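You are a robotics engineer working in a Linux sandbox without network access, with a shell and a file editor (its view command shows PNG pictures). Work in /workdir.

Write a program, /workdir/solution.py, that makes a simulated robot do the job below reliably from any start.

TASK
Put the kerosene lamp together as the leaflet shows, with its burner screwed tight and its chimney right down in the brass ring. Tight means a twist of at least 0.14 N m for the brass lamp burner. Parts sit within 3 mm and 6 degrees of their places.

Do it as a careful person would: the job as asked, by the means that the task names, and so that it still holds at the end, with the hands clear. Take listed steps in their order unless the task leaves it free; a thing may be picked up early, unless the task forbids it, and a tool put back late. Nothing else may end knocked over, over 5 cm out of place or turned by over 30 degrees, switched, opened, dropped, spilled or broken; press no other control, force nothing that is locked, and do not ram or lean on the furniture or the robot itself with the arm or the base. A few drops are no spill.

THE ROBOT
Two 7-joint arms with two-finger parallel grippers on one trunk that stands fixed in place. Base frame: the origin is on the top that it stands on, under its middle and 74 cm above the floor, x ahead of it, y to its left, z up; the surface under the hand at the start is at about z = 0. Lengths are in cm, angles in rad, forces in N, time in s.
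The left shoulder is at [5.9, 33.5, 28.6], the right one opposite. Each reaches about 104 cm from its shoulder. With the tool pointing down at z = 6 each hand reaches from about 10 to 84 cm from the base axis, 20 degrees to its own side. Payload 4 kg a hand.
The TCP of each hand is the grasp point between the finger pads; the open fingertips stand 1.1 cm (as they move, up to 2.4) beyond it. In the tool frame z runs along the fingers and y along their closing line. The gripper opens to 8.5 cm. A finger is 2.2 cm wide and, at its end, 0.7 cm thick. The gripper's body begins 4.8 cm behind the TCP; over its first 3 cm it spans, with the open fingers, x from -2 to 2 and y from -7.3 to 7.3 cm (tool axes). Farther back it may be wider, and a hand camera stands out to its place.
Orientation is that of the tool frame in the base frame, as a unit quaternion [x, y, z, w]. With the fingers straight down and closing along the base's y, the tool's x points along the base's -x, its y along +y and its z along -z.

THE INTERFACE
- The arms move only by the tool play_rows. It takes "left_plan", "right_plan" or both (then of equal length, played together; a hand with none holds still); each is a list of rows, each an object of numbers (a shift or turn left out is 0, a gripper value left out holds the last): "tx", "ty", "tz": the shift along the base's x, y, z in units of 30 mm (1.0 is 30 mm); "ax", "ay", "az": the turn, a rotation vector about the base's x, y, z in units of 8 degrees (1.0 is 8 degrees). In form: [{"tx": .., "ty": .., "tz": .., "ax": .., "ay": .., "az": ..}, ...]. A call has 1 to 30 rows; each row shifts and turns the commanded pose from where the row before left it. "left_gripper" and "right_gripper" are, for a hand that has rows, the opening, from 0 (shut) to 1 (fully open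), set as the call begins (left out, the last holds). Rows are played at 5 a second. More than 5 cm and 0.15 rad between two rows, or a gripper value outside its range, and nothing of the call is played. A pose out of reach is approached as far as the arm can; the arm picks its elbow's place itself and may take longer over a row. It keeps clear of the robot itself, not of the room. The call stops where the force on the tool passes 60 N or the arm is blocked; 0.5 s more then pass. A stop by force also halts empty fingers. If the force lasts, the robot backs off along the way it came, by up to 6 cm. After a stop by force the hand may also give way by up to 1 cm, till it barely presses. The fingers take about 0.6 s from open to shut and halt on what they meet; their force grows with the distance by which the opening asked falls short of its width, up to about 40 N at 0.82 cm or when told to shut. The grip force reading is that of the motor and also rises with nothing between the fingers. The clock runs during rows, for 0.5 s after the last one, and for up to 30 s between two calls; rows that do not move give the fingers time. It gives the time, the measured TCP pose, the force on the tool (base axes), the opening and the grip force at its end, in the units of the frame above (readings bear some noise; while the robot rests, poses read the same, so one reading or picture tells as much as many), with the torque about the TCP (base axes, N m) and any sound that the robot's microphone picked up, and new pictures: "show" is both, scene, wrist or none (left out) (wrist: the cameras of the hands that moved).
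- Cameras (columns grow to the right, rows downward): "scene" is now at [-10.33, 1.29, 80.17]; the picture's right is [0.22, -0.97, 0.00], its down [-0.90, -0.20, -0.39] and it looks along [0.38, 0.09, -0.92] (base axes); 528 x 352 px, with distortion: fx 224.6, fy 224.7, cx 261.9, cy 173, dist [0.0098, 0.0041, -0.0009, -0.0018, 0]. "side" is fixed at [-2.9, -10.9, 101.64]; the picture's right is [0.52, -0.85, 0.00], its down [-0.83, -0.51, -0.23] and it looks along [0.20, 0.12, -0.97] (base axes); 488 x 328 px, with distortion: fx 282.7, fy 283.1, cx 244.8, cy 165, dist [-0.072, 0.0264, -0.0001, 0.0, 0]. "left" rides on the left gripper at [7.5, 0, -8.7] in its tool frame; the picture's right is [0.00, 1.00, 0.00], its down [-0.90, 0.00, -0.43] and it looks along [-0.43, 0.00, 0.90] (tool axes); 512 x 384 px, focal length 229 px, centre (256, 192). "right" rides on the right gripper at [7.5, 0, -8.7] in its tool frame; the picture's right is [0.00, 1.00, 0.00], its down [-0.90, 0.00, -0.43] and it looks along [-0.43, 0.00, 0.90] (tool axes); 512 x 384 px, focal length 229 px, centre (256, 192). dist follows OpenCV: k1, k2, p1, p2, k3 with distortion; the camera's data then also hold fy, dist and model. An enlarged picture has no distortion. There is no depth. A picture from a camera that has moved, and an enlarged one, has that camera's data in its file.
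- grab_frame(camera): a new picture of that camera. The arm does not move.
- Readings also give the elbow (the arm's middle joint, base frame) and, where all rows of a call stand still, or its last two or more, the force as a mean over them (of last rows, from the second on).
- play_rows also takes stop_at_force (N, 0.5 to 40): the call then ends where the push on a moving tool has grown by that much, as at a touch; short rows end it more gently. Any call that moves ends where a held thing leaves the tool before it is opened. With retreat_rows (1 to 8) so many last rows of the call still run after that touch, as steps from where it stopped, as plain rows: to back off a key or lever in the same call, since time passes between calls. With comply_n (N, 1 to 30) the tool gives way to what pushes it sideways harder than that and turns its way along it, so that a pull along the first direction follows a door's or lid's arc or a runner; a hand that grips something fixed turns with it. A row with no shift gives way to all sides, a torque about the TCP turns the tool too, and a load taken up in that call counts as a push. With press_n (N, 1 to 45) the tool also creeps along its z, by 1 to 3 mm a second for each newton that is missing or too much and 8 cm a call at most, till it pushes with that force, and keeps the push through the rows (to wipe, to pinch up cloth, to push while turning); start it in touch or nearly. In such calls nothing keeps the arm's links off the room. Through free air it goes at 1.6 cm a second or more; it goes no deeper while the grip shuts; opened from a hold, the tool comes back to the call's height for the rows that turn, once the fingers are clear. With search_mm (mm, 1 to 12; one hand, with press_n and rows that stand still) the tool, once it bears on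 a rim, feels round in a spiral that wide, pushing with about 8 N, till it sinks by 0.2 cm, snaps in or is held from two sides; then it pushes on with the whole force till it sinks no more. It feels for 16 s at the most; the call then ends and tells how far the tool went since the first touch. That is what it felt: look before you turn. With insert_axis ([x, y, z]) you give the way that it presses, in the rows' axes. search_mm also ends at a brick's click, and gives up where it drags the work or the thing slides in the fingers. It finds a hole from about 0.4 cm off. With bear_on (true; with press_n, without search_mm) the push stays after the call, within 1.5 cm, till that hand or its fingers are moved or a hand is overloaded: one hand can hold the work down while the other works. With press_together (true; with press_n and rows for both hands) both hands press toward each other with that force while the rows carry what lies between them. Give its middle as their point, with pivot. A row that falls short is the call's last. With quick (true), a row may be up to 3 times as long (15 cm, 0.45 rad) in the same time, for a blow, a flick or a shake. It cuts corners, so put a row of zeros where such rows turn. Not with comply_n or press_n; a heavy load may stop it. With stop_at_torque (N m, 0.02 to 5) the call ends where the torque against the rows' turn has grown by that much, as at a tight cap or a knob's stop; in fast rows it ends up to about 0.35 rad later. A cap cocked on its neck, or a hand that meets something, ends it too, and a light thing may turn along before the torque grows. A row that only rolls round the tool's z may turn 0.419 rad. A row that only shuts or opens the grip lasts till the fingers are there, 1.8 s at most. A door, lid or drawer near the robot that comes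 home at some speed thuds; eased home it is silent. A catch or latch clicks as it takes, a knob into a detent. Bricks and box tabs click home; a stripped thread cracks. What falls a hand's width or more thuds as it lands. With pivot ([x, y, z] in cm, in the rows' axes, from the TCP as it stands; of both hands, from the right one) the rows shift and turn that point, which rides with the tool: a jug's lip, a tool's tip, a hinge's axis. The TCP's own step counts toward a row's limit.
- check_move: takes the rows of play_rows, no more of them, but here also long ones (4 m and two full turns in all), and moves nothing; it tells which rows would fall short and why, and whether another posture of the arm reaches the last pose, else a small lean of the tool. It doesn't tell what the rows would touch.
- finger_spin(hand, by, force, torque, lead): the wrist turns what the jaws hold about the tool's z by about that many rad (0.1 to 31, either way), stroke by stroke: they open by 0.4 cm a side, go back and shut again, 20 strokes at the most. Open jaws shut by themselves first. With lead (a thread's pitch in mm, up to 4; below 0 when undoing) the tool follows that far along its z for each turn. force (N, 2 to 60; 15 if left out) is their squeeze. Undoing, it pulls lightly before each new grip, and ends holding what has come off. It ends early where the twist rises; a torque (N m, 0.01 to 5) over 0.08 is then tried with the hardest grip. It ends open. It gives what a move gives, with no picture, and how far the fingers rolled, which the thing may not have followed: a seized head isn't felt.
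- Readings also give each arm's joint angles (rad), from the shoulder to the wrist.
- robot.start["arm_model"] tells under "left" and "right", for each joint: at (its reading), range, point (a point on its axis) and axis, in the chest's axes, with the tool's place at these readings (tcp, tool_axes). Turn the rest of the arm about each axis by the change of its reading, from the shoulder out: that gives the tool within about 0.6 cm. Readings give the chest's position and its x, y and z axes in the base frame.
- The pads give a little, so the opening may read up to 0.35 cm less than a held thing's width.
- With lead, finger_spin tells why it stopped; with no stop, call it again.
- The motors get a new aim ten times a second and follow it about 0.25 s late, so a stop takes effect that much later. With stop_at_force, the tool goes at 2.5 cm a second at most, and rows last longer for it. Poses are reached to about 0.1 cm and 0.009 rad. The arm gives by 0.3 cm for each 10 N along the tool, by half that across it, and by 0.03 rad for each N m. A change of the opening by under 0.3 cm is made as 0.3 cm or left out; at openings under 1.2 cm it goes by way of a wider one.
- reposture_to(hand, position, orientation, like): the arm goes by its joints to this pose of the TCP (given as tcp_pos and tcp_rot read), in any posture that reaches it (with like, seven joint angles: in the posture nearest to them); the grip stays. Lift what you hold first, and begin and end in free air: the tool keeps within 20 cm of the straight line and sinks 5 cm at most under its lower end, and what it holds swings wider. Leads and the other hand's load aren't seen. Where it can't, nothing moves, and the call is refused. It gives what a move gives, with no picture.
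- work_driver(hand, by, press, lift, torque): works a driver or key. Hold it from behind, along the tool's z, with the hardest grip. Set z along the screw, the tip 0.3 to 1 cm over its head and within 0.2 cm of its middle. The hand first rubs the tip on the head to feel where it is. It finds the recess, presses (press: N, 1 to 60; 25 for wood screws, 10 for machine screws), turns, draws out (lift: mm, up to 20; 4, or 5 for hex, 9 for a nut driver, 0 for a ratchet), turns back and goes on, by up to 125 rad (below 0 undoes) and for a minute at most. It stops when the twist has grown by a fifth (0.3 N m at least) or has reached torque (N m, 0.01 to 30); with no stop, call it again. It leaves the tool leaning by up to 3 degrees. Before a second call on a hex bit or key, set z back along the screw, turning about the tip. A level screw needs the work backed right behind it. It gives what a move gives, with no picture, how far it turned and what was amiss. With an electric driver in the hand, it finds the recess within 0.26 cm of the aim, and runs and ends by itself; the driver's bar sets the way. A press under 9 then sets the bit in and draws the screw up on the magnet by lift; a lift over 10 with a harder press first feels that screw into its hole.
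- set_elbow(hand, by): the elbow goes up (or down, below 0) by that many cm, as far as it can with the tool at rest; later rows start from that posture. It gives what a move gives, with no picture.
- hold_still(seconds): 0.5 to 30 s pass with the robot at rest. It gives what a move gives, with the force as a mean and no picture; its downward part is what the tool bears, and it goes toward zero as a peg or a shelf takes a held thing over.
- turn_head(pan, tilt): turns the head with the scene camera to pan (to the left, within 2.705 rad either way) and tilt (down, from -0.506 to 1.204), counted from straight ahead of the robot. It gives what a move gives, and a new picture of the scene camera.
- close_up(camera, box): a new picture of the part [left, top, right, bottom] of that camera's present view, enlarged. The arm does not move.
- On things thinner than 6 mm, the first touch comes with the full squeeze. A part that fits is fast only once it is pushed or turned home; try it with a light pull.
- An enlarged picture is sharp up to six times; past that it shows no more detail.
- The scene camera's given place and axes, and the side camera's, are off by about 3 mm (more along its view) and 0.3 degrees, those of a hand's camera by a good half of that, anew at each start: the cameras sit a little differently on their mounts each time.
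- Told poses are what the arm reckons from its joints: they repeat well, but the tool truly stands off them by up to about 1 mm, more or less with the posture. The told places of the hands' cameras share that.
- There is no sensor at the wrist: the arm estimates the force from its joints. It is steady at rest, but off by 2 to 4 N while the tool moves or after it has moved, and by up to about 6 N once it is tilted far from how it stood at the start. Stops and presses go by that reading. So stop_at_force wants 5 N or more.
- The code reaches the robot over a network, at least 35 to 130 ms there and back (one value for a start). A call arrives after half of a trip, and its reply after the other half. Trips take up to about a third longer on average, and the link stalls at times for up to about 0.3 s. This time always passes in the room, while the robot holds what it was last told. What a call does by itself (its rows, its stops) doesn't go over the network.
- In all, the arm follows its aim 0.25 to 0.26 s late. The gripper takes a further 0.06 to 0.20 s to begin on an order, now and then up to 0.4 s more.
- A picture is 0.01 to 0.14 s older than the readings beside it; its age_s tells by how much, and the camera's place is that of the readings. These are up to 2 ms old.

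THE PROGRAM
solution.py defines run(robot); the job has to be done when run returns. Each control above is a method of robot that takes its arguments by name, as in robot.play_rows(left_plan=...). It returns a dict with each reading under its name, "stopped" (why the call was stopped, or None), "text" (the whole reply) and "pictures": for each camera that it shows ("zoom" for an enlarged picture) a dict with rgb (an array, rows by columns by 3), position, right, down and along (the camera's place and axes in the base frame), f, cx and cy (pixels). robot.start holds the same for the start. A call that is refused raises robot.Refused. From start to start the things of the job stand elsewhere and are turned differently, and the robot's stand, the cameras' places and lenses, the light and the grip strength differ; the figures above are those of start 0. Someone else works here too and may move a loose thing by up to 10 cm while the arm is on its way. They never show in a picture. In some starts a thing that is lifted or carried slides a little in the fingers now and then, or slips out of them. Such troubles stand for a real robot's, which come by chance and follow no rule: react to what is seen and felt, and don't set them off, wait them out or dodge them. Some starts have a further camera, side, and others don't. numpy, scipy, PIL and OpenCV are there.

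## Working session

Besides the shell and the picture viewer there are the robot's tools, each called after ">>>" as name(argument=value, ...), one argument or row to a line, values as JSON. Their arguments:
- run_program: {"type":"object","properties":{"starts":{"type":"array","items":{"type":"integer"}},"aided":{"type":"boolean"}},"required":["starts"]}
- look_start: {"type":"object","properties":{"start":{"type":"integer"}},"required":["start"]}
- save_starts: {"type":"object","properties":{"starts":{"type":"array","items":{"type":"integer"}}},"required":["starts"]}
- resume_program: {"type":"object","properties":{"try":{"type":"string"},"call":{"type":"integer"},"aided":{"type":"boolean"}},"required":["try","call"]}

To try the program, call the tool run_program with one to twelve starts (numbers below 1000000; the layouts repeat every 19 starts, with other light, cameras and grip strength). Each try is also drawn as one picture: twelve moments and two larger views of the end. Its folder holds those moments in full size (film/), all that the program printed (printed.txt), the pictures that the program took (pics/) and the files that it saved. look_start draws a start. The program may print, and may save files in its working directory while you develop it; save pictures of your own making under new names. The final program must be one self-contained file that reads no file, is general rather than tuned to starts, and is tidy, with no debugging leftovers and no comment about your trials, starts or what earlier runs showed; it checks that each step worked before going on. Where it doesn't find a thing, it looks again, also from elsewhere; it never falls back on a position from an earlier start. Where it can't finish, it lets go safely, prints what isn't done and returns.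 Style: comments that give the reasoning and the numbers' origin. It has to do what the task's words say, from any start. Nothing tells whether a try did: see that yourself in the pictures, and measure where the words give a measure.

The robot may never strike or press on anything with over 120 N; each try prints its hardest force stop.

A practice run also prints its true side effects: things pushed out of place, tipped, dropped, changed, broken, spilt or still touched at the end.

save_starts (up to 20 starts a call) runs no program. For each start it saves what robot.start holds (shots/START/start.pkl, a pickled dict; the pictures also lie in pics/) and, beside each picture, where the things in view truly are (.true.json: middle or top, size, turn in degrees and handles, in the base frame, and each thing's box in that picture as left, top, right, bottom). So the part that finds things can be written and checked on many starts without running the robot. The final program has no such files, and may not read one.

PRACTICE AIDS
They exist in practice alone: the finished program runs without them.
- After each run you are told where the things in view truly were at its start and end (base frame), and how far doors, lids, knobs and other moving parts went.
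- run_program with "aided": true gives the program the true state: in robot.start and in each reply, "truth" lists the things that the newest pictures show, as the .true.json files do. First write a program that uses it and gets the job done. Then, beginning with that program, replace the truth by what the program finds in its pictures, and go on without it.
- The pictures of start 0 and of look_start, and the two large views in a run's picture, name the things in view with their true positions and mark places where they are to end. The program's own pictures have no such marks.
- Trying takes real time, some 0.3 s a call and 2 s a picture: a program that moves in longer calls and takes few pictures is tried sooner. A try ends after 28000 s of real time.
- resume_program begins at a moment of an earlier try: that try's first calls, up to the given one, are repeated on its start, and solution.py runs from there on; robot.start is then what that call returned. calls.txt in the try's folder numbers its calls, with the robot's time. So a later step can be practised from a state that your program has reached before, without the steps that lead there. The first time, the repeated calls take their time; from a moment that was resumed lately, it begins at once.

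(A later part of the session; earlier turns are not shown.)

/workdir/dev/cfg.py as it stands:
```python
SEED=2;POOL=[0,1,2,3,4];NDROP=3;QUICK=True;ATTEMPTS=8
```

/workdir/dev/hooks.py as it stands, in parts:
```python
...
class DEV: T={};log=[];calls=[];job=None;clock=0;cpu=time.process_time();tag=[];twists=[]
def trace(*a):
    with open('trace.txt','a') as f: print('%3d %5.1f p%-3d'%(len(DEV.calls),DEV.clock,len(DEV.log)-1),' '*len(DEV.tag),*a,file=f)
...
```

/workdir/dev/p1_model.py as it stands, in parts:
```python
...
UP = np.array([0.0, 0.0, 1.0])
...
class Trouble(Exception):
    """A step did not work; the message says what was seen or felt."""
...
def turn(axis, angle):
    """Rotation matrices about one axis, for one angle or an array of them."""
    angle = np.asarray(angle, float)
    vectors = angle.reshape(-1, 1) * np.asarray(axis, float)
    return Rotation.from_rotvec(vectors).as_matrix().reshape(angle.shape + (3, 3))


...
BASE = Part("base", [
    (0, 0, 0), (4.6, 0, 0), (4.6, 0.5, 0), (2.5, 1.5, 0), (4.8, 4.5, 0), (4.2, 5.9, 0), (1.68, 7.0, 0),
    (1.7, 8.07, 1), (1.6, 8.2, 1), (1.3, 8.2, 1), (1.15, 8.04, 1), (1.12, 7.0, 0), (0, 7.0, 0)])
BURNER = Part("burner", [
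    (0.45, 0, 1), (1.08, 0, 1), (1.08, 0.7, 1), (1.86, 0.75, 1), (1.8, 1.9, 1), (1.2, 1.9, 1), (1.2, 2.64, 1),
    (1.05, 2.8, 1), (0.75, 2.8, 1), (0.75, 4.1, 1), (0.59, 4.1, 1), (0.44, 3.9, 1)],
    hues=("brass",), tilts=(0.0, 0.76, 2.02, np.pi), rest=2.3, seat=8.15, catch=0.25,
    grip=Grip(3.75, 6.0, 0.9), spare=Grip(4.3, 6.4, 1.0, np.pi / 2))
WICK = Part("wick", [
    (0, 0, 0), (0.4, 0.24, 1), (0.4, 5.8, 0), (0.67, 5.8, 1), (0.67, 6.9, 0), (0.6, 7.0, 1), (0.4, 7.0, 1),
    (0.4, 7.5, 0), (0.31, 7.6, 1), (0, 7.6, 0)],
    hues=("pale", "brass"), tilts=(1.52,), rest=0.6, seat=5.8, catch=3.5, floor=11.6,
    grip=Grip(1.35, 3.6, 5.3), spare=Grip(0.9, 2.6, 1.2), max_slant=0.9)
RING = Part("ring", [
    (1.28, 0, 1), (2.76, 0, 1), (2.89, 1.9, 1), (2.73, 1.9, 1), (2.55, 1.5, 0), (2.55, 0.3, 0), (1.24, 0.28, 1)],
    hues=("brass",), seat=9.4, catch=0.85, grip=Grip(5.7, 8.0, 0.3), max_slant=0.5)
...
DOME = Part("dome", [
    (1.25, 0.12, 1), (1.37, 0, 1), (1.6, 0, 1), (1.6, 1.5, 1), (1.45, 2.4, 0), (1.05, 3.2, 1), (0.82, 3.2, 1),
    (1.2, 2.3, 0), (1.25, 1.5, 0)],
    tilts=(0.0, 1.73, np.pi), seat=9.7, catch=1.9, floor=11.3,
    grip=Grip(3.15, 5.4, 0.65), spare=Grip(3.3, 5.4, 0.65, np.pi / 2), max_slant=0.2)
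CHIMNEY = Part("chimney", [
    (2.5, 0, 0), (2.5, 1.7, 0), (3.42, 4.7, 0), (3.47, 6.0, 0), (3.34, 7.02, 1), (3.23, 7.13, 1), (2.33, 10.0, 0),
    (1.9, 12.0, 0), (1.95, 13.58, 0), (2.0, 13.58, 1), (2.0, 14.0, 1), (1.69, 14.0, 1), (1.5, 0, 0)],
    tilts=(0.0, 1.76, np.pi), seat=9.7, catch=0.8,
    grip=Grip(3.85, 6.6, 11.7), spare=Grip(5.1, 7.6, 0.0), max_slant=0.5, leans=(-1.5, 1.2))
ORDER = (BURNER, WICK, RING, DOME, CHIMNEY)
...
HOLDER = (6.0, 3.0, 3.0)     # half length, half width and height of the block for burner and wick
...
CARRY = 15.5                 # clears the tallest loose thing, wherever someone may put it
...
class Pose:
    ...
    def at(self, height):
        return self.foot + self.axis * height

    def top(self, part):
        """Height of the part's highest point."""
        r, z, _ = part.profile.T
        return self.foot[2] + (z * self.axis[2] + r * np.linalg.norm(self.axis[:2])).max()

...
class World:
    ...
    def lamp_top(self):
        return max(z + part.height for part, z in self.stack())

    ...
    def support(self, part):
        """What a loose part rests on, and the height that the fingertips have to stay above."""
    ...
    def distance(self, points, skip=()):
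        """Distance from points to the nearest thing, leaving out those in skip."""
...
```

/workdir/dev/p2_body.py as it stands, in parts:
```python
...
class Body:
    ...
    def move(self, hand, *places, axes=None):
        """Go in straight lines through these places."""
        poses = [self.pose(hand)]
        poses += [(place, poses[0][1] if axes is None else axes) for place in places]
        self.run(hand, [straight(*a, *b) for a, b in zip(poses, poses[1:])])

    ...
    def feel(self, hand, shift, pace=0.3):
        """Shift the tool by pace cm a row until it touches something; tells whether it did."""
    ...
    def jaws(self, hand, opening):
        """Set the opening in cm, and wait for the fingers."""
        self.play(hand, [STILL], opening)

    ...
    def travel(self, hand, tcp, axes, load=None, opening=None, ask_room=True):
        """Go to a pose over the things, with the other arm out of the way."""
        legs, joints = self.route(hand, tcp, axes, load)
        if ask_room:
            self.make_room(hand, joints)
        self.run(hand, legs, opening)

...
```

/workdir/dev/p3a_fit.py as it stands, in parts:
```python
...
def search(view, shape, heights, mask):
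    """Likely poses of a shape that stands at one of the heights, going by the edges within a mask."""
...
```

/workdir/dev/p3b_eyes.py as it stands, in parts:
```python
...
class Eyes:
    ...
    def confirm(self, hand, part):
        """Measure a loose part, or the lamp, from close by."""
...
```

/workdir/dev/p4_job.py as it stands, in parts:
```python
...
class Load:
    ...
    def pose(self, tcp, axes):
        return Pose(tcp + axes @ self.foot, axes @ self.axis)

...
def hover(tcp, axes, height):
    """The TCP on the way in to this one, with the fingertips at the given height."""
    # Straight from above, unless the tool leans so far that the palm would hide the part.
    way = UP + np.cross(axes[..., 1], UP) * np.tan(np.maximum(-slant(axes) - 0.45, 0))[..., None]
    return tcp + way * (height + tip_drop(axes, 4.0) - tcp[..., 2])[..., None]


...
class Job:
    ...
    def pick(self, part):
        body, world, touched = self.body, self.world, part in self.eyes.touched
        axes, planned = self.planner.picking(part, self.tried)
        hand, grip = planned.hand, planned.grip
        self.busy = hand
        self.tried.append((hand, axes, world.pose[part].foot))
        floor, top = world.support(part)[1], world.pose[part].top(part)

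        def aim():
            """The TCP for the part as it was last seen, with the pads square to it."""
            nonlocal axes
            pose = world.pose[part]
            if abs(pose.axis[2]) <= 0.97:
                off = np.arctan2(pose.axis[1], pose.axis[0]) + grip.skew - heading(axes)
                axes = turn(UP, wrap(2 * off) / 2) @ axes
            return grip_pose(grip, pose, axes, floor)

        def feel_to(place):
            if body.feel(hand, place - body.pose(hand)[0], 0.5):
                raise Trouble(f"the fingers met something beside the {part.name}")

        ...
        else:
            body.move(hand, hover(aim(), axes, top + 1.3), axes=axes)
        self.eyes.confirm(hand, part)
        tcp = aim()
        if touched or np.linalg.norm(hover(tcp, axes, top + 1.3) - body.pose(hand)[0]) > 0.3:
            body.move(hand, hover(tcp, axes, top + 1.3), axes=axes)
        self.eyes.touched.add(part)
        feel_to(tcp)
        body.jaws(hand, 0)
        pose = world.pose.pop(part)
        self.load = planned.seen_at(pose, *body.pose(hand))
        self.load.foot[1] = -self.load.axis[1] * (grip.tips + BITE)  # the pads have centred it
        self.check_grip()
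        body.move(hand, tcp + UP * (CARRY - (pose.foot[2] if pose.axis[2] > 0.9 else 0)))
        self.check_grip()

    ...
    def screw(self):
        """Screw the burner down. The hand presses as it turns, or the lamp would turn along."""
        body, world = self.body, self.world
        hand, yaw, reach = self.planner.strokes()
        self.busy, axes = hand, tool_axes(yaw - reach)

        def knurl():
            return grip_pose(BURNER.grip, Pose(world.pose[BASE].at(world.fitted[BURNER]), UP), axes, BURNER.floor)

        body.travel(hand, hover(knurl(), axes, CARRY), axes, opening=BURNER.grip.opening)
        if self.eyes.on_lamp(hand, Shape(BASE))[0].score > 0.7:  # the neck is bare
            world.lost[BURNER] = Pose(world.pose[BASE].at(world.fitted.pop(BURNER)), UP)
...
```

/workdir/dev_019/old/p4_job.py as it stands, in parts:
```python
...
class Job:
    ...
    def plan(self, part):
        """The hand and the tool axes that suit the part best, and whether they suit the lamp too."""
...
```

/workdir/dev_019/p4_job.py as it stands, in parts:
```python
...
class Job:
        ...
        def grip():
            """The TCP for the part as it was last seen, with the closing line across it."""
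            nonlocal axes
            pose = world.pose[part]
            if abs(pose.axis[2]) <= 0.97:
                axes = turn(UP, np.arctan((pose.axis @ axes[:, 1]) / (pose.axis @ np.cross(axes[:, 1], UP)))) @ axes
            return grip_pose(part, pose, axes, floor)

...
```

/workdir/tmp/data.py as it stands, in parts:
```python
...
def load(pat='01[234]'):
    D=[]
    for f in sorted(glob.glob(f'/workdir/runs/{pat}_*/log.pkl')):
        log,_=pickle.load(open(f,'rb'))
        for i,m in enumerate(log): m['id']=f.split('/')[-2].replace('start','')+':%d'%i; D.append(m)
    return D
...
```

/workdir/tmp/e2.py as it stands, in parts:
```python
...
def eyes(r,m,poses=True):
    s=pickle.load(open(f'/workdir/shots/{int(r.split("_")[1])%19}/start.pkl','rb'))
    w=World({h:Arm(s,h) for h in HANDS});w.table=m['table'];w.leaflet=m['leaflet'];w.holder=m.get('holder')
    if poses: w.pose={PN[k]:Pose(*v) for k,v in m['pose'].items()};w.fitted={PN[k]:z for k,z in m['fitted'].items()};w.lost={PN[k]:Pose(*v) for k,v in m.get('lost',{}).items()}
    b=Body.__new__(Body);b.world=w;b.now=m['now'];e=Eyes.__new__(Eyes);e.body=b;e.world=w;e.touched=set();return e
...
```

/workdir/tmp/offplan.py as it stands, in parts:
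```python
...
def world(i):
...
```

>>> run_program(
  starts=[19,21,22,25,26,27,29,30,31,34,35,36],
  aided=true,
)

```text
start 19: the program ran to its end; ended at 230 s after 122 calls; force stops 0; side effects: none; picture: runs/023_start19/film.png
truly, at the start (base frame, cm): green lamp base middle [21.5, 14.2, 4.1], turned -50.0 degrees; lamp wick middle [21.9, 30.0, 4.4], turned -98.0 degrees; brass chimney ring middle [18.8, -3.0, 1.0], turned -40.0 degrees; steel flame dome middle [0.7, 24.2, 1.6], turned -175.0 degrees; glass lamp chimney middle [16.2, -22.7, 7.0], turned 48.0 degrees; brass lamp burner middle [22.7, 36.0, 4.4], turned -98.0 degrees; leaflet middle [48.2, 8.0, 13.3], turned -86.0 degrees; wooden parts holder middle [22.3, 33.0, 1.5], turned -98.0 degrees
truly, at the end (base frame, cm): green lamp base middle [21.5, 14.2, 4.1], turned -50.0 degrees; lamp wick middle [52.8, -27.4, 0.6], turned 180.0 degrees; brass chimney ring middle [18.8, -3.0, 1.0], turned -40.0 degrees; steel flame dome middle [0.7, 24.2, 1.6], turned -175.0 degrees; glass lamp chimney middle [25.4, -16.3, 7.0], turned 48.0 degrees; brass lamp burner middle [40.7, 38.4, 2.1], turned -86.0 degrees; leaflet middle [48.2, 8.0, 13.3], turned -86.0 degrees; wooden parts holder middle [22.3, 33.0, 1.5], turned -98.0 degrees
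drops ['burner', 'wick', 'chimney']
burner: the right hand stopped on its way: stopped: the held thing left the tool
recovered burner t 89.8
wick: the right hand stopped on its way: stopped: the held thing left the tool
recovered wick t 155.4
chimney: the right hand stopped on its way: stopped: the held thing left the tool
recovered chimney t 211.1
Not done: burner, wick, ring, dome, chimney
twists [] t 230.3 cpu 16

start 21: the program ran to its end; ended at 423 s after 234 calls; force stops 0; side effects: ol burner was dropped, not set down; ol chimney was dropped, not set down; picture: runs/023_start21/film.png
truly, at the start (base frame, cm): green lamp base middle [17.3, 14.7, 4.1], turned 147.0 degrees; lamp wick middle [29.3, 35.0, 4.4], turned -71.0 degrees; brass chimney ring middle [19.2, 0.5, 1.0], turned 30.0 degrees; steel flame dome middle [36.2, 51.3, 1.6], turned -122.0 degrees; glass lamp chimney middle [25.8, -23.3, 7.0], turned -174.0 degrees; brass lamp burner middle [27.3, 40.6, 4.4], turned -71.0 degrees; leaflet middle [45.2, 14.4, 13.3], turned -91.0 degrees; wooden parts holder middle [28.3, 37.8, 1.5], turned -71.0 degrees
truly, at the end (base frame, cm): green lamp base middle [17.3, 14.7, 4.1], turned 147.0 degrees; lamp wick middle [29.3, 35.0, 4.4], turned -71.0 degrees; brass chimney ring middle [19.2, 0.5, 1.0], turned 30.0 degrees; steel flame dome middle [45.1, 45.0, 1.6], turned -43.0 degrees; glass lamp chimney middle [30.0, -16.4, 7.0], turned -30.0 degrees; brass lamp burner middle [16.0, -12.8, 2.1], turned -95.0 degrees
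drops ['burner', 'dome', 'chimney']
burner: the left hand stopped on its way: stopped: the held thing left the tool
recovered burner t 158.0
dome: the left hand stopped on its way: stopped: the held thing left the tool
recovered dome t 293.5
chimney: the left hand stopped on its way: stopped: the held thing left the tool
recovered chimney t 406.0
Not done: burner, wick, ring, dome, chimney
twists [] t 423.1 cpu 38

start 22: the program ran to its end; ended at 281 s after 166 calls; force stops 0; side effects: none; picture: runs/023_start22/film.png
truly, at the start (base frame, cm): green lamp base middle [20.8, -1.9, 4.1], turned 7.0 degrees; lamp wick middle [17.3, 22.3, 4.4], turned -90.0 degrees; brass chimney ring middle [41.1, -14.2, 1.0], turned 57.0 degrees; steel flame dome middle [8.5, -2.8, 1.6], turned 65.0 degrees; glass lamp chimney middle [17.9, -18.4, 7.0], turned 70.0 degrees; brass lamp burner middle [17.2, 28.3, 4.4], turned -90.0 degrees; leaflet middle [41.3, 14.7, 13.3], turned -95.0 degrees
truly, at the end (base frame, cm): green lamp base middle [20.8, -1.9, 4.1], turned 7.0 degrees; lamp wick middle [58.1, -15.3, 0.6], turned -50.0 degrees; brass chimney ring middle [41.1, -14.2, 1.0], turned 57.0 degrees; steel flame dome middle [46.4, -26.7, 1.6], turned 53.0 degrees; glass lamp chimney middle [34.9, -32.8, 7.0], turned -18.0 degrees; brass lamp burner middle [17.2, 28.3, 4.4], turned -90.0 degrees; leaflet middle [41.3, 14.7, 13.3], turned -95.0 degrees
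drops ['wick', 'dome', 'chimney']
wick: the right hand stopped on its way: stopped: the held thing left the tool
recovered wick t 75.0
dome: the left hand stopped on its way: stopped: the held thing left the tool
recovered dome t 151.0
chimney: the left hand stopped on its way: stopped: the held thing left the tool
recovered chimney t 260.8
Not done: burner, wick, ring, dome, chimney
twists [] t 281.1 cpu 23

start 25: the program ran to its end; ended at 432 s after 236 calls; force stops 0; side effects: ol chimney was dropped, not set down; ol burner was dropped, not set down; picture: runs/023_start25/film.png
truly, at the start (base frame, cm): green lamp base middle [13.4, 12.4, 4.1], turned -111.0 degrees; lamp wick middle [26.5, 31.9, 4.4], turned -101.0 degrees; brass chimney ring middle [26.5, -10.4, 1.0], turned -73.0 degrees; steel flame dome middle [26.3, 21.9, 1.6], turned -173.0 degrees; glass lamp chimney middle [22.3, -28.1, 7.0], turned -144.0 degrees; brass lamp burner middle [27.7, 37.7, 4.4], turned -101.0 degrees; leaflet middle [47.3, 12.1, 13.3], turned -91.0 degrees
truly, at the end (base frame, cm): green lamp base middle [13.4, 12.4, 4.1], turned -111.0 degrees; lamp wick middle [58.4, -25.2, 0.6], turned -156.0 degrees; brass chimney ring middle [26.5, -10.4, 1.0], turned -73.0 degrees; steel flame dome middle [26.3, 21.9, 1.6], turned -173.0 degrees; glass lamp chimney middle [34.7, -28.6, 7.0], turned 165.0 degrees; brass lamp burner middle [45.1, -20.8, 2.1], turned 159.0 degrees; wooden parts holder middle [27.2, 34.7, 1.5], turned -102.0 degrees; leaflet middle [47.3, 12.1, 13.3], turned -91.0 degrees
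drops ['burner', 'wick', 'chimney']
burner: the left hand stopped on its way: stopped: the held thing left the tool
recovered burner t 166.4
wick: the right hand stopped on its way: stopped: the held thing left the tool
wick: the wick lies differently than it seemed
wick: the wick isn't where it was
wick: the right hand stopped on its way: stopped in row 7 (right hand): the held thing left the tool; the commanded pose is now the measured one
recovered wick t 337.5
chimney: the left hand stopped on its way: stopped: the held thing left the tool
recovered chimney t 415.5
Not done: burner, wick, ring, dome, chimney
twists [] t 432.0 cpu 39

start 26: the program ran to its end; ended at 258 s after 155 calls; force stops 0; side effects: none; picture: runs/023_start26/film.png
truly, at the start (base frame, cm): green lamp base middle [27.9, 24.8, 4.1], turned 50.0 degrees; lamp wick middle [36.1, 40.2, 4.4], turned -97.0 degrees; brass chimney ring middle [7.2, -14.2, 1.0], turned 77.0 degrees; steel flame dome middle [18.6, 12.1, 1.6], turned 126.0 degrees; glass lamp chimney middle [28.7, -23.9, 7.0], turned 118.0 degrees; brass lamp burner middle [36.8, 46.1, 4.4], turned -97.0 degrees; leaflet middle [51.4, 10.2, 13.3], turned -102.0 degrees; wooden parts holder middle [36.5, 43.2, 1.5], turned -97.0 degrees
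truly, at the end (base frame, cm): green lamp base middle [27.9, 24.8, 4.1], turned 50.0 degrees; lamp wick middle [56.7, 48.8, 0.6], turned -163.0 degrees; brass chimney ring middle [7.2, -14.2, 1.0], turned 77.0 degrees; steel flame dome middle [20.7, -5.2, 1.6], turned -45.0 degrees; glass lamp chimney middle [28.7, -23.9, 7.0], turned 118.0 degrees; brass lamp burner middle [27.7, 5.7, 2.1], turned -110.0 degrees; leaflet middle [51.4, 10.2, 13.3], turned -102.0 degrees; wooden parts holder middle [36.5, 43.2, 1.5], turned -97.0 degrees
drops ['burner', 'wick', 'dome']
burner: the left hand stopped on its way: stopped: the held thing left the tool
recovered burner t 80.3
wick: the left hand stopped on its way: stopped: the held thing left the tool
wick: the wick lies differently than it seemed
recovered wick t 135.3
dome: the right hand stopped on its way: stopped: the held thing left the tool
recovered dome t 238.8
Not done: burner, wick, ring, dome, chimney
twists [] t 258.1 cpu 27

start 27: the program ran to its end; ended at 249 s after 154 calls; force stops 0; side effects: none; picture: runs/023_start27/film.png
truly, at the start (base frame, cm): green lamp base middle [15.8, -11.8, 4.1], turned 137.0 degrees; lamp wick middle [9.8, 10.1, 4.4], turned -102.0 degrees; brass chimney ring middle [34.0, -26.1, 1.0], turned 148.0 degrees; steel flame dome middle [35.9, 2.1, 1.6], turned 156.0 degrees; glass lamp chimney middle [34.0, -43.9, 7.0], turned 31.0 degrees; brass lamp burner middle [11.0, 16.0, 4.4], turned -102.0 degrees; leaflet middle [53.2, -14.6, 13.3], turned -95.0 degrees
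truly, at the end (base frame, cm): green lamp base middle [15.8, -11.8, 4.1], turned 137.0 degrees; lamp wick middle [31.1, 26.6, 0.6], turned 72.0 degrees; brass chimney ring middle [32.3, -20.3, 1.0], turned 148.0 degrees; steel flame dome middle [35.9, 2.1, 1.6], turned 156.0 degrees; glass lamp chimney middle [34.0, -43.9, 7.0], turned 31.0 degrees; brass lamp burner middle [25.1, 16.6, 2.1], turned -146.0 degrees; leaflet middle [53.2, -14.6, 13.3], turned -95.0 degrees
drops ['burner', 'wick', 'ring']
burner: the right hand stopped on its way: stopped: the held thing left the tool
recovered burner t 81.8
wick: the right hand stopped on its way: stopped: the held thing left the tool
wick: the wick lies differently than it seemed
recovered wick t 151.8
ring: the left hand stopped on its way: stopped: the held thing left the tool
recovered ring t 234.3
Not done: burner, wick, ring, dome, chimney
twists [] t 248.7 cpu 26

start 29: the program ran to its end; ended at 297 s after 161 calls; force stops 0; side effects: none; picture: runs/023_start29/film.png
truly, at the start (base frame, cm): green lamp base middle [16.7, -19.5, 4.1], turned 2.0 degrees; lamp wick middle [7.5, 12.2, 4.4], turned -93.0 degrees; brass chimney ring middle [26.9, -5.7, 1.0], turned 146.0 degrees; steel flame dome middle [11.8, -5.8, 1.6], turned -114.0 degrees; glass lamp chimney middle [32.0, -33.5, 7.0], turned -179.0 degrees; brass lamp burner middle [7.8, 18.2, 4.4], turned -93.0 degrees; leaflet middle [47.5, -0.9, 13.3], turned -80.0 degrees
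truly, at the end (base frame, cm): green lamp base middle [16.7, -19.5, 4.1], turned 2.0 degrees; lamp wick middle [53.7, -56.0, 0.6], turned -40.0 degrees; brass chimney ring middle [26.9, -5.7, 1.0], turned 146.0 degrees; steel flame dome middle [27.8, 5.5, 1.6], turned 135.0 degrees; glass lamp chimney middle [35.0, -33.0, 7.0], turned 179.0 degrees; brass lamp burner middle [7.9, 18.1, 4.4], turned -93.0 degrees; leaflet middle [47.5, -0.9, 13.3], turned -80.0 degrees; wooden parts holder middle [7.7, 15.1, 1.5], turned -93.0 degrees
drops ['wick', 'dome', 'chimney']
wick: the left hand stopped on its way: stopped: the held thing left the tool
recovered wick t 75.5
dome: the left hand stopped on its way: stopped: the held thing left the tool
recovered dome t 236.5
chimney: the right hand stopped on its way: stopped: the held thing left the tool
recovered chimney t 282.4
Not done: burner, wick, ring, dome, chimney
twists [] t 296.5 cpu 23

start 30: the program ran to its end; ended at 352 s after 189 calls; force stops 0; side effects: none; picture: runs/023_start30/film.png
truly, at the start (base frame, cm): green lamp base middle [24.8, 12.1, 4.1], turned -180.0 degrees; lamp wick middle [27.1, 49.0, 4.4], turned -94.0 degrees; brass chimney ring middle [10.5, 7.8, 1.0], turned -119.0 degrees; steel flame dome middle [36.0, 64.7, 1.6], turned -57.0 degrees; glass lamp chimney middle [21.7, -8.6, 7.0], turned 26.0 degrees; brass lamp burner middle [27.5, 55.0, 4.4], turned -94.0 degrees; wooden parts holder middle [27.3, 52.0, 1.5], turned -94.0 degrees; leaflet middle [49.3, 30.8, 13.3], turned -89.0 degrees
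truly, at the end (base frame, cm): green lamp base middle [24.8, 12.1, 4.1], turned -180.0 degrees; lamp wick middle [27.1, 49.0, 4.4], turned -94.0 degrees; brass chimney ring middle [35.3, -3.9, 1.0], turned -82.0 degrees; steel flame dome middle [9.2, -14.0, 1.6], turned -106.0 degrees; glass lamp chimney middle [22.8, -10.6, 7.0], turned -23.0 degrees; brass lamp burner middle [27.5, 55.0, 4.4], turned -94.0 degrees; leaflet middle [49.3, 30.8, 13.3], turned -89.0 degrees
drops ['ring', 'dome', 'chimney']
ring: the right hand stopped on its way: stopped: the held thing left the tool
recovered ring t 75.8
dome: the left hand stopped on its way: stopped in row 6 (left hand): the held thing left the tool; the commanded pose is now the measured one
dome: the left hand stopped on its way: stopped: the held thing left the tool
recovered dome t 159.1
chimney: the right hand stopped on its way: stopped: the held thing left the tool
chimney: the left hand stopped on its way: out of reach
recovered chimney t 332.5
Not done: burner, wick, ring, dome, chimney
twists [] t 352.1 cpu 32

start 31: the program ran to its end; ended at 284 s after 150 calls; force stops 0; side effects: ol chimney was dropped, not set down; ol burner was dropped, not set down; picture: runs/023_start31/film.png
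truly, at the start (base frame, cm): green lamp base middle [16.6, 8.7, 4.1], turned 22.0 degrees; lamp wick middle [18.9, 35.2, 4.4], turned -125.0 degrees; brass chimney ring middle [20.4, -5.7, 1.0], turned 39.0 degrees; steel flame dome middle [30.8, 38.9, 1.6], turned -116.0 degrees; glass lamp chimney middle [15.4, -19.0, 7.0], turned 21.0 degrees; brass lamp burner middle [22.3, 40.2, 4.4], turned -125.0 degrees; leaflet middle [50.5, 9.3, 13.3], turned -82.0 degrees
truly, at the end (base frame, cm): green lamp base middle [16.6, 8.7, 4.1], turned 22.0 degrees; lamp wick middle [58.3, -24.7, 0.6], turned -167.0 degrees; brass chimney ring middle [20.4, -5.7, 1.0], turned 39.0 degrees; steel flame dome middle [30.8, 38.9, 1.6], turned -116.0 degrees; glass lamp chimney middle [32.0, -20.5, 7.0], turned 16.0 degrees; brass lamp burner middle [29.7, 27.4, 2.1], turned -117.0 degrees
drops ['burner', 'wick', 'chimney']
burner: the left hand stopped on its way: stopped: the held thing left the tool
recovered burner t 82.4
wick: the left hand stopped on its way: stopped: the held thing left the tool
recovered wick t 194.1
chimney: the left hand stopped on its way: stopped: the held thing left the tool
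recovered chimney t 266.9
Not done: burner, wick, ring, dome, chimney
twists [] t 284.4 cpu 21

start 34: the program ran to its end; ended at 264 s after 150 calls; force stops 0; side effects: none; picture: runs/023_start34/film.png
truly, at the start (base frame, cm): green lamp base middle [21.0, -12.1, 4.1], turned -145.0 degrees; lamp wick middle [23.4, 19.8, 4.4], turned -79.0 degrees; brass chimney ring middle [22.5, -25.2, 1.0], turned 157.0 degrees; steel flame dome middle [23.8, 10.8, 1.6], turned 95.0 degrees; glass lamp chimney middle [35.5, -23.8, 7.0], turned -81.0 degrees; brass lamp burner middle [22.2, 25.7, 4.4], turned -79.0 degrees; leaflet middle [51.1, 6.5, 13.3], turned -100.0 degrees
truly, at the end (base frame, cm): green lamp base middle [21.0, -12.1, 4.1], turned -145.0 degrees; lamp wick middle [58.7, -33.3, 0.6], turned 1.0 degrees; brass chimney ring middle [22.5, -25.2, 1.0], turned 157.0 degrees; steel flame dome middle [23.8, 10.8, 1.6], turned 95.0 degrees; glass lamp chimney middle [34.9, -33.0, 7.0], turned 53.0 degrees; brass lamp burner middle [9.4, 13.9, 2.1], turned 9.0 degrees; leaflet middle [51.1, 6.5, 13.3], turned -100.0 degrees
drops ['burner', 'wick', 'chimney']
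burner: the right hand stopped on its way: stopped: the held thing left the tool
recovered burner t 83.1
wick: the right hand stopped on its way: stopped: the held thing left the tool
wick: the wick lies differently than it seemed
recovered wick t 146.1
chimney: the right hand stopped on its way: stopped: the held thing left the tool
recovered chimney t 247.2
Not done: burner, wick, ring, dome, chimney
twists [] t 263.5 cpu 22

start 35: the program ran to its end; ended at 338 s after 193 calls; force stops 0; side effects: none; picture: runs/023_start35/film.png
truly, at the start (base frame, cm): green lamp base middle [18.3, 7.9, 4.1], turned 141.0 degrees; lamp wick middle [18.6, 27.3, 4.4], turned -79.0 degrees; brass chimney ring middle [24.5, -24.8, 1.0], turned 107.0 degrees; steel flame dome middle [28.7, -16.3, 1.6], turned 75.0 degrees; glass lamp chimney middle [20.5, -39.8, 7.0], turned 59.0 degrees; brass lamp burner middle [17.5, 33.2, 4.4], turned -79.0 degrees; leaflet middle [52.5, -6.7, 13.3], turned -95.0 degrees
truly, at the end (base frame, cm): green lamp base middle [18.3, 7.9, 4.1], turned 141.0 degrees; lamp wick middle [56.5, -48.8, 0.6], turned -5.0 degrees; brass chimney ring middle [24.5, -24.8, 1.0], turned 107.0 degrees; steel flame dome middle [38.2, 23.4, 1.6], turned 73.0 degrees; glass lamp chimney middle [20.5, -39.8, 7.0], turned 59.0 degrees; brass lamp burner middle [31.4, -0.9, 2.1], turned -67.0 degrees; leaflet middle [52.5, -6.7, 13.3], turned -95.0 degrees
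drops ['burner', 'wick', 'dome']
burner: the left hand stopped on its way: stopped: the held thing left the tool
recovered burner t 78.0
wick: the right hand stopped on its way: stopped: the held thing left the tool
wick: the wick lies differently than it seemed
recovered wick t 152.4
dome: the dome isn't where it was
dome: the right hand stopped on its way: stopped: the held thing left the tool
recovered dome t 316.4
Not done: burner, wick, ring, dome, chimney
twists [] t 337.4 cpu 29

start 36: the program ran to its end; ended at 219 s after 127 calls; force stops 0; side effects: none; picture: runs/023_start36/film.png
truly, at the start (base frame, cm): green lamp base middle [39.6, -24.9, 4.1], turned -28.0 degrees; lamp wick middle [9.9, -12.3, 4.4], turned -7.0 degrees; brass chimney ring middle [24.4, -34.2, 1.0], turned 22.0 degrees; steel flame dome middle [24.8, -17.2, 1.6], turned -39.0 degrees; glass lamp chimney middle [34.4, -50.5, 7.0], turned -119.0 degrees; brass lamp burner middle [4.0, -11.6, 4.4], turned -7.0 degrees; leaflet middle [49.6, -2.8, 13.3], turned -54.0 degrees
truly, at the end (base frame, cm): green lamp base middle [39.6, -24.9, 4.1], turned -28.0 degrees; lamp wick middle [9.9, -12.3, 4.4], turned -7.0 degrees; brass chimney ring middle [29.3, -7.9, 1.0], turned 92.0 degrees; steel flame dome middle [52.5, -39.9, 1.6], turned -41.0 degrees; glass lamp chimney middle [34.4, -50.5, 7.0], turned -119.0 degrees; brass lamp burner middle [18.8, 0.3, 2.1], turned 41.0 degrees
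drops ['burner', 'ring', 'dome']
burner: play_rows was refused: 1.1199999999999999 is not a number from 0 to 1
recovered burner t 61.9
ring: the ring isn't where it was
ring: the left hand stopped on its way: stopped: the held thing left the tool
recovered ring t 153.9
dome: the left hand stopped on its way: stopped: the held thing left the tool
recovered dome t 205.1
Not done: burner, wick, ring, dome, chimney
twists [] t 219.4 cpu 13
```

```bash
cd /workdir; python - <<'E'
import pickle,glob,re
for f in sorted(glob.glob('/workdir/runs/0[12]*/log.pkl')):
    if int(f.split('/')[-2][:3])<13: continue
    try: log,calls=pickle.load(open(f,'rb'))
    except Exception as e: continue
    for i,(c,a,r) in enumerate(calls):
        s=r.get('stopped') or ''
        if 'left the tool' in s:
            h='left' if 'left_plan' in a else 'right'
            if h+'_gripper' in a: continue
            print(f.split('/')[-2],i+1,s[:22],a,r[h+'_tcp_pos'],'prev',calls[i-1][2].get(h+'_tcp_pos'),calls[i-1][2].get(h+'_finger_gap'))
E
grep -h "left the tool" runs/019*/printed.txt; grep -h "held ->" runs/0{15,16,22}*/trace.txt | awk '{print}' | python3 -c "
import sys,re
import numpy as np
for l in sys.stdin:
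    m=re.search(r'held -> (\w+) ([\d.]+) .*tilt ([\d.]+) ERR.*off \[(.*?)\]',l)
    if m and (np.linalg.norm([float(x) for x in m[4].split()])>0.45 or float(m[3])>3): print(l.strip()[:170])
"
```

```text
014_start2 120 stopped in row 5 (left {'left_plan': 7} [36.3, 51.37, 14.67] prev [36.33, 51.45, 3.74] 3.16
015_start25 154 stopped in row 6 (left {'left_plan': 7} [22.34, -28.44, 26.28] prev [22.41, -28.43, 14.01] 3.83
018_start24 94 stopped in row 6 (left {'left_plan': 7} [34.92, 3.06, 15.98] prev [35.05, 3.08, 3.06] 3.12
023_start25 172 stopped in row 7 (righ {'right_plan': 7} [58.22, -44.19, 18.16] prev [58.27, -44.3, 2.81] 1.32
023_start26 112 stopped in row 3 (righ {'right_plan': 3} [18.62, 12.3, 9.15] prev [18.64, 12.33, 3.03] 3.16
023_start30 64 stopped in row 6 (left {'left_plan': 7} [36.02, 64.9, 16.58] prev [36.02, 64.88, 3.07] 3.12
chimney: the right hand stopped on its way: stopped in row 6 (right hand): the held thing left the tool; the commanded pose is now the measured one
dome: the left hand stopped on its way: stopped in row 5 (left hand): the held thing left the tool; the commanded pose is now the measured one
134 231.6 p40    held -> ring 0.78 foot [17.92  6.   16.15] tilt 0.4 ERR [ 0.33 -0.    0.5 ] ttilt 0 off [0.26 0.14 0.46] gap 5.64
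227 293.8 p111   held -> chimney 0.72 foot [14.17 21.54 16.24] tilt 0.1 ERR [-0.13 -0.17  0.44] ttilt 0 off [-0.12 -0.04  0.46] gap 3.84
241 533.5 p116   held -> chimney 0.68 foot [ 27.07 -33.12  19.7 ] tilt 100.4 ERR [ 0.34  0.01 -0.37] ttilt 101 off [0.04 0.18 0.03] gap 3.8
243 537.3 p117   held -> chimney 0.66 foot [ 55.29 -12.87  18.14] tilt 86.2 ERR [ 0.32 -0.14 -0.2 ] ttilt 86 off [-0.02  0.05 -0.77] gap 3.76
260 585.9 p125   held -> chimney 0.71 foot [ 55.42 -14.    19.76] tilt 100.4 ERR [ 0.3  -0.15 -0.3 ] ttilt 101 off [ 0.11  0.07 -0.15] gap 3.83
262 587.7 p126   held -> chimney 0.70 foot [ 55.22 -12.89  19.  ] tilt 90.2 ERR [ 0.3  -0.15 -0.23] ttilt 90 off [-0.01  0.02 -0.01] gap 3.83
297 688.8 p145   held -> chimney 0.65 foot [ 50.08 -15.44  19.67] tilt 100.5 ERR [ 0.27 -0.09 -0.3 ] ttilt 101 off [-0.09  0.14 -0.09] gap 3.8
299 690.8 p146   held -> chimney 0.66 foot [ 55.32 -12.77  18.87] tilt 90.0 ERR [ 0.31 -0.17 -0.33] ttilt 90 off [ 0.03 -0.    0.01] gap 3.8
327 778.8 p163   held -> chimney 0.66 foot [ 55.75 -13.46  19.67] tilt 100.4 ERR [ 0.28 -0.15 -0.3 ] ttilt 101 off [ 0.06  0.07 -0.07] gap 3.8
329 780.6 p164   held -> chimney 0.68 foot [ 55.44 -12.85  19.05] tilt 90.2 ERR [ 0.28 -0.15 -0.27] ttilt 90 off [-0.06 -0.   -0.01] gap 3.8
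316 284.3 p211   held -> ring 0.79 foot [30.73 30.02 16.48] tilt 0.3 ERR [-0.17  0.12  0.13] ttilt 0 off [0.02 0.01 0.67] gap 5.6
338 294.0 p230   held -> ring 0.74 foot [30.75 30.01 25.07] tilt 0.3 ERR [-0.15  0.01  0.22] ttilt 0 off [-0.04 -0.01  0.53] gap 5.6
163 328.3 p47    held -> dome 0.77 foot [41.78 32.91 39.09] tilt 32.1 ERR [ 0.03 -0.09 -0.05] ttilt 32 off [ 0.08 -0.02  0.02] gap 3.15
144 258.7 p42    held -> ring 0.80 foot [ 27.32 -13.35  15.01] tilt 0.4 ERR [ 0.03 -0.05 -0.04] ttilt 1 off [-0.03 -0.05 -0.46] gap 5.59
```

```bash
cd /workdir; python - <<'E'
p='/workdir/dev/p4_job.py';s=open(p).read()
a=s.index("        def feel_to(place):");b=s.index("        body.jaws(hand, 0)\n        pose = world.pose.pop(part)")
s=s[:a]+'''        def come_down(start, end):
            """Look, line up with the fingertips at one height, and feel the way to another or to the grip."""
            self.eyes.confirm(hand, part)
            tcp = aim()
            body.move(hand, hover(tcp, axes, start), axes=axes)
            if end is None:
                self.eyes.touched.add(part)
            if body.feel(hand, (tcp if end is None else hover(tcp, axes, end)) - body.pose(hand)[0], 0.5):
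                self.eyes.touched.add(part)
                raise Trouble(f"the fingers met something beside the {part.name}")

        # Look on arriving and again from close by: the part may have been moved meanwhile.
        body.travel(hand, hover(aim(), axes, high), axes, opening=grip.opening)
        come_down(high, low)
        come_down(low, None)
'''+s[b:]
s=s.replace('''        floor, top = world.support(part)[1], world.pose[part].top(part)
''','''        floor, top = world.support(part)[1], world.pose[part].top(part)
        high, low = max(CARRY, top + 4), top + 1.3
''')
s=s.replace("body, world, touched = self.body, self.world, part in self.eyes.touched\n        axes, planned","body, world = self.body, self.world\n        axes, planned")
s=s.replace("body.move(hand, tcp + UP * (CARRY - (pose.foot[2]","body.move(hand, body.pose(hand)[0] + UP * (CARRY - (pose.foot[2]")
open(p,'w').write(s)
E
sed -n '/def pick(self, part)/,/def measure_load/p' dev/p4_job.py
```

```text
    def pick(self, part):
        body, world = self.body, self.world
        axes, planned = self.planner.picking(part, self.tried)
        hand, grip = planned.hand, planned.grip
        self.busy = hand
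        self.tried.append((hand, axes, world.pose[part].foot))
        floor, top = world.support(part)[1], world.pose[part].top(part)
        high, low = max(CARRY, top + 4), top + 1.3

        def aim():
            """The TCP for the part as it was last seen, with the pads square to it."""
            nonlocal axes
            pose = world.pose[part]
            if abs(pose.axis[2]) <= 0.97:
                off = np.arctan2(pose.axis[1], pose.axis[0]) + grip.skew - heading(axes)
                axes = turn(UP, wrap(2 * off) / 2) @ axes
            return grip_pose(grip, pose, axes, floor)

        def come_down(start, end):
            """Look, line up with the fingertips at one height, and feel the way to another or to the grip."""
            self.eyes.confirm(hand, part)
            tcp = aim()
            body.move(hand, hover(tcp, axes, start), axes=axes)
            if end is None:
                self.eyes.touched.add(part)
            if body.feel(hand, (tcp if end is None else hover(tcp, axes, end)) - body.pose(hand)[0], 0.5):
                self.eyes.touched.add(part)
                raise Trouble(f"the fingers met something beside the {part.name}")

        # Look on arriving and again from close by: the part may have been moved meanwhile.
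        body.travel(hand, hover(aim(), axes, high), axes, opening=grip.opening)
        come_down(high, low)
        come_down(low, None)
        body.jaws(hand, 0)
        pose = world.pose.pop(part)
        self.load = planned.seen_at(pose, *body.pose(hand))
        self.load.foot[1] = -self.load.axis[1] * (grip.tips + BITE)  # the pads have centred it
        self.check_grip()
        body.move(hand, body.pose(hand)[0] + UP * (CARRY - (pose.foot[2] if pose.axis[2] > 0.9 else 0)))
        self.check_grip()

    def measure_load(self):
```

```bash
cd /workdir; python - <<'E'
p='/workdir/dev/p4_job.py';s=open(p).read()
a=s.index("        def come_down(start, end):");b=s.index("        body.jaws(hand, 0)\n        pose = world.pose.pop(part)")
s=s[:a]+'''        def line_up(height):
            """Look at the part and go over it, with the fingertips at this height; returns the TCP to grip at."""
            self.eyes.confirm(hand, part)
            place = aim()
            body.move(hand, hover(place, axes, height), axes=axes)
            return place

        def feel_to(place):
            if body.feel(hand, place - body.pose(hand)[0], 0.5):
                raise Trouble(f"the fingers met something beside the {part.name}")

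        # Look on arriving and again from close by: the part may have been moved meanwhile.
        body.travel(hand, hover(aim(), axes, high), axes, opening=grip.opening)
        tcp = line_up(high)
        feel_to(hover(tcp, axes, low))
        tcp = line_up(low)
        self.eyes.touched.add(part)
        feel_to(tcp)
'''+s[b:]
s=s.replace("body.move(hand, body.pose(hand)[0] + UP * (CARRY - (pose.foot[2]","body.move(hand, tcp + UP * (CARRY - (pose.foot[2]")
open(p,'w').write(s)
E
cat > dev/upsets.py <<'E'

# ======== development only: wrong beliefs and sloppy releases, to practise the recovery
import zlib
class UP_: rng=None;plan={}
def _vec(a,b):
    return turn(UP,UP_.rng.uniform(0,7))[:,0]*UP_.rng.uniform(a,b)
def once(key):
    if UP_.plan.pop(key,None): trace('UPSET',key);return True
_init=Job.__init__
def init(self,robot):
    DEV.job=self;_init(self,robot)
    r=UP_.rng=np.random.default_rng(zlib.crc32(repr(robot.start['right_joint angles']+list(robot.start['pictures']['scene']['position'])).encode())+SEED)
    names=[p.name for p in ORDER]
    UP_.plan={('base',str(r.choice(names+['screw']))):1,('holder',str(r.choice(names[:2]))):1}
    for n in r.choice(names,2,replace=False): UP_.plan['sloppy',str(n)]=1
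    print('upsets',list(UP_.plan))
Job.__init__=init
def free_shift(w,parts):
    for _ in range(200):
        v=_vec(3,10)
        if all(w.distance(w.pose[p].foot+v+UP,(*parts,HOLDER) if BASE not in parts else parts)>p.radius+2 for p in parts): return v
    return 0*UP
_sol=Job.set_on_lamp
def sol(self):
    w=self.world
    if once(('base',self.load.part.name)): w.pose[BASE].foot=w.pose[BASE].foot+free_shift(w,(BASE,))
    return _sol(self)
Job.set_on_lamp=sol
_scr=Job.screw
def scr(self):
    w=self.world
    if once(('base','screw')): w.pose[BASE].foot=w.pose[BASE].foot+free_shift(w,(BASE,))
    return _scr(self)
Job.screw=scr
_pk=Job.pick
def pk(self,part):
    w=self.world
    if once(('holder',part.name)):
        ps=[p for p in (BURNER,WICK) if p in w.pose];v=free_shift(w,ps)
        for p in ps: w.pose[p].foot=w.pose[p].foot+v
        w.holder[:2]+=v[:2]
    return _pk(self,part)
Job.pick=pk
_rel=Job.release
def rel(self):
    l=self.load
    if l.for_lamp and once(('sloppy',l.part.name)):
        b=self.body;t=b.pose(l.hand)[0];up=self.world.lamp_top()+.3-l.pose(*b.pose(l.hand)).foot[2] if l.part in(BURNER,WICK) else {RING:1.6,DOME:1.4,CHIMNEY:1.8}[l.part]
        v=_vec(*{BURNER:(.3,.6),WICK:(.15,.3),RING:(.3,.6),DOME:(.4,.7),CHIMNEY:(.4,.8)}[l.part]);trace('  by',v,up)
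        b.move(l.hand,t+UP*up);b.feel(l.hand,v);b.feel(l.hand,-UP*.4)
    return _rel(self)
Job.release=rel
E
echo 'SEED=1' > dev/cfg.py
dev/mk.sh p1_model.py p2_body.py p3a_fit.py p3b_eyes.py p4_job.py hooks.py cfg.py upsets.py; python -c "import solution"
```

```text
(no output)
```

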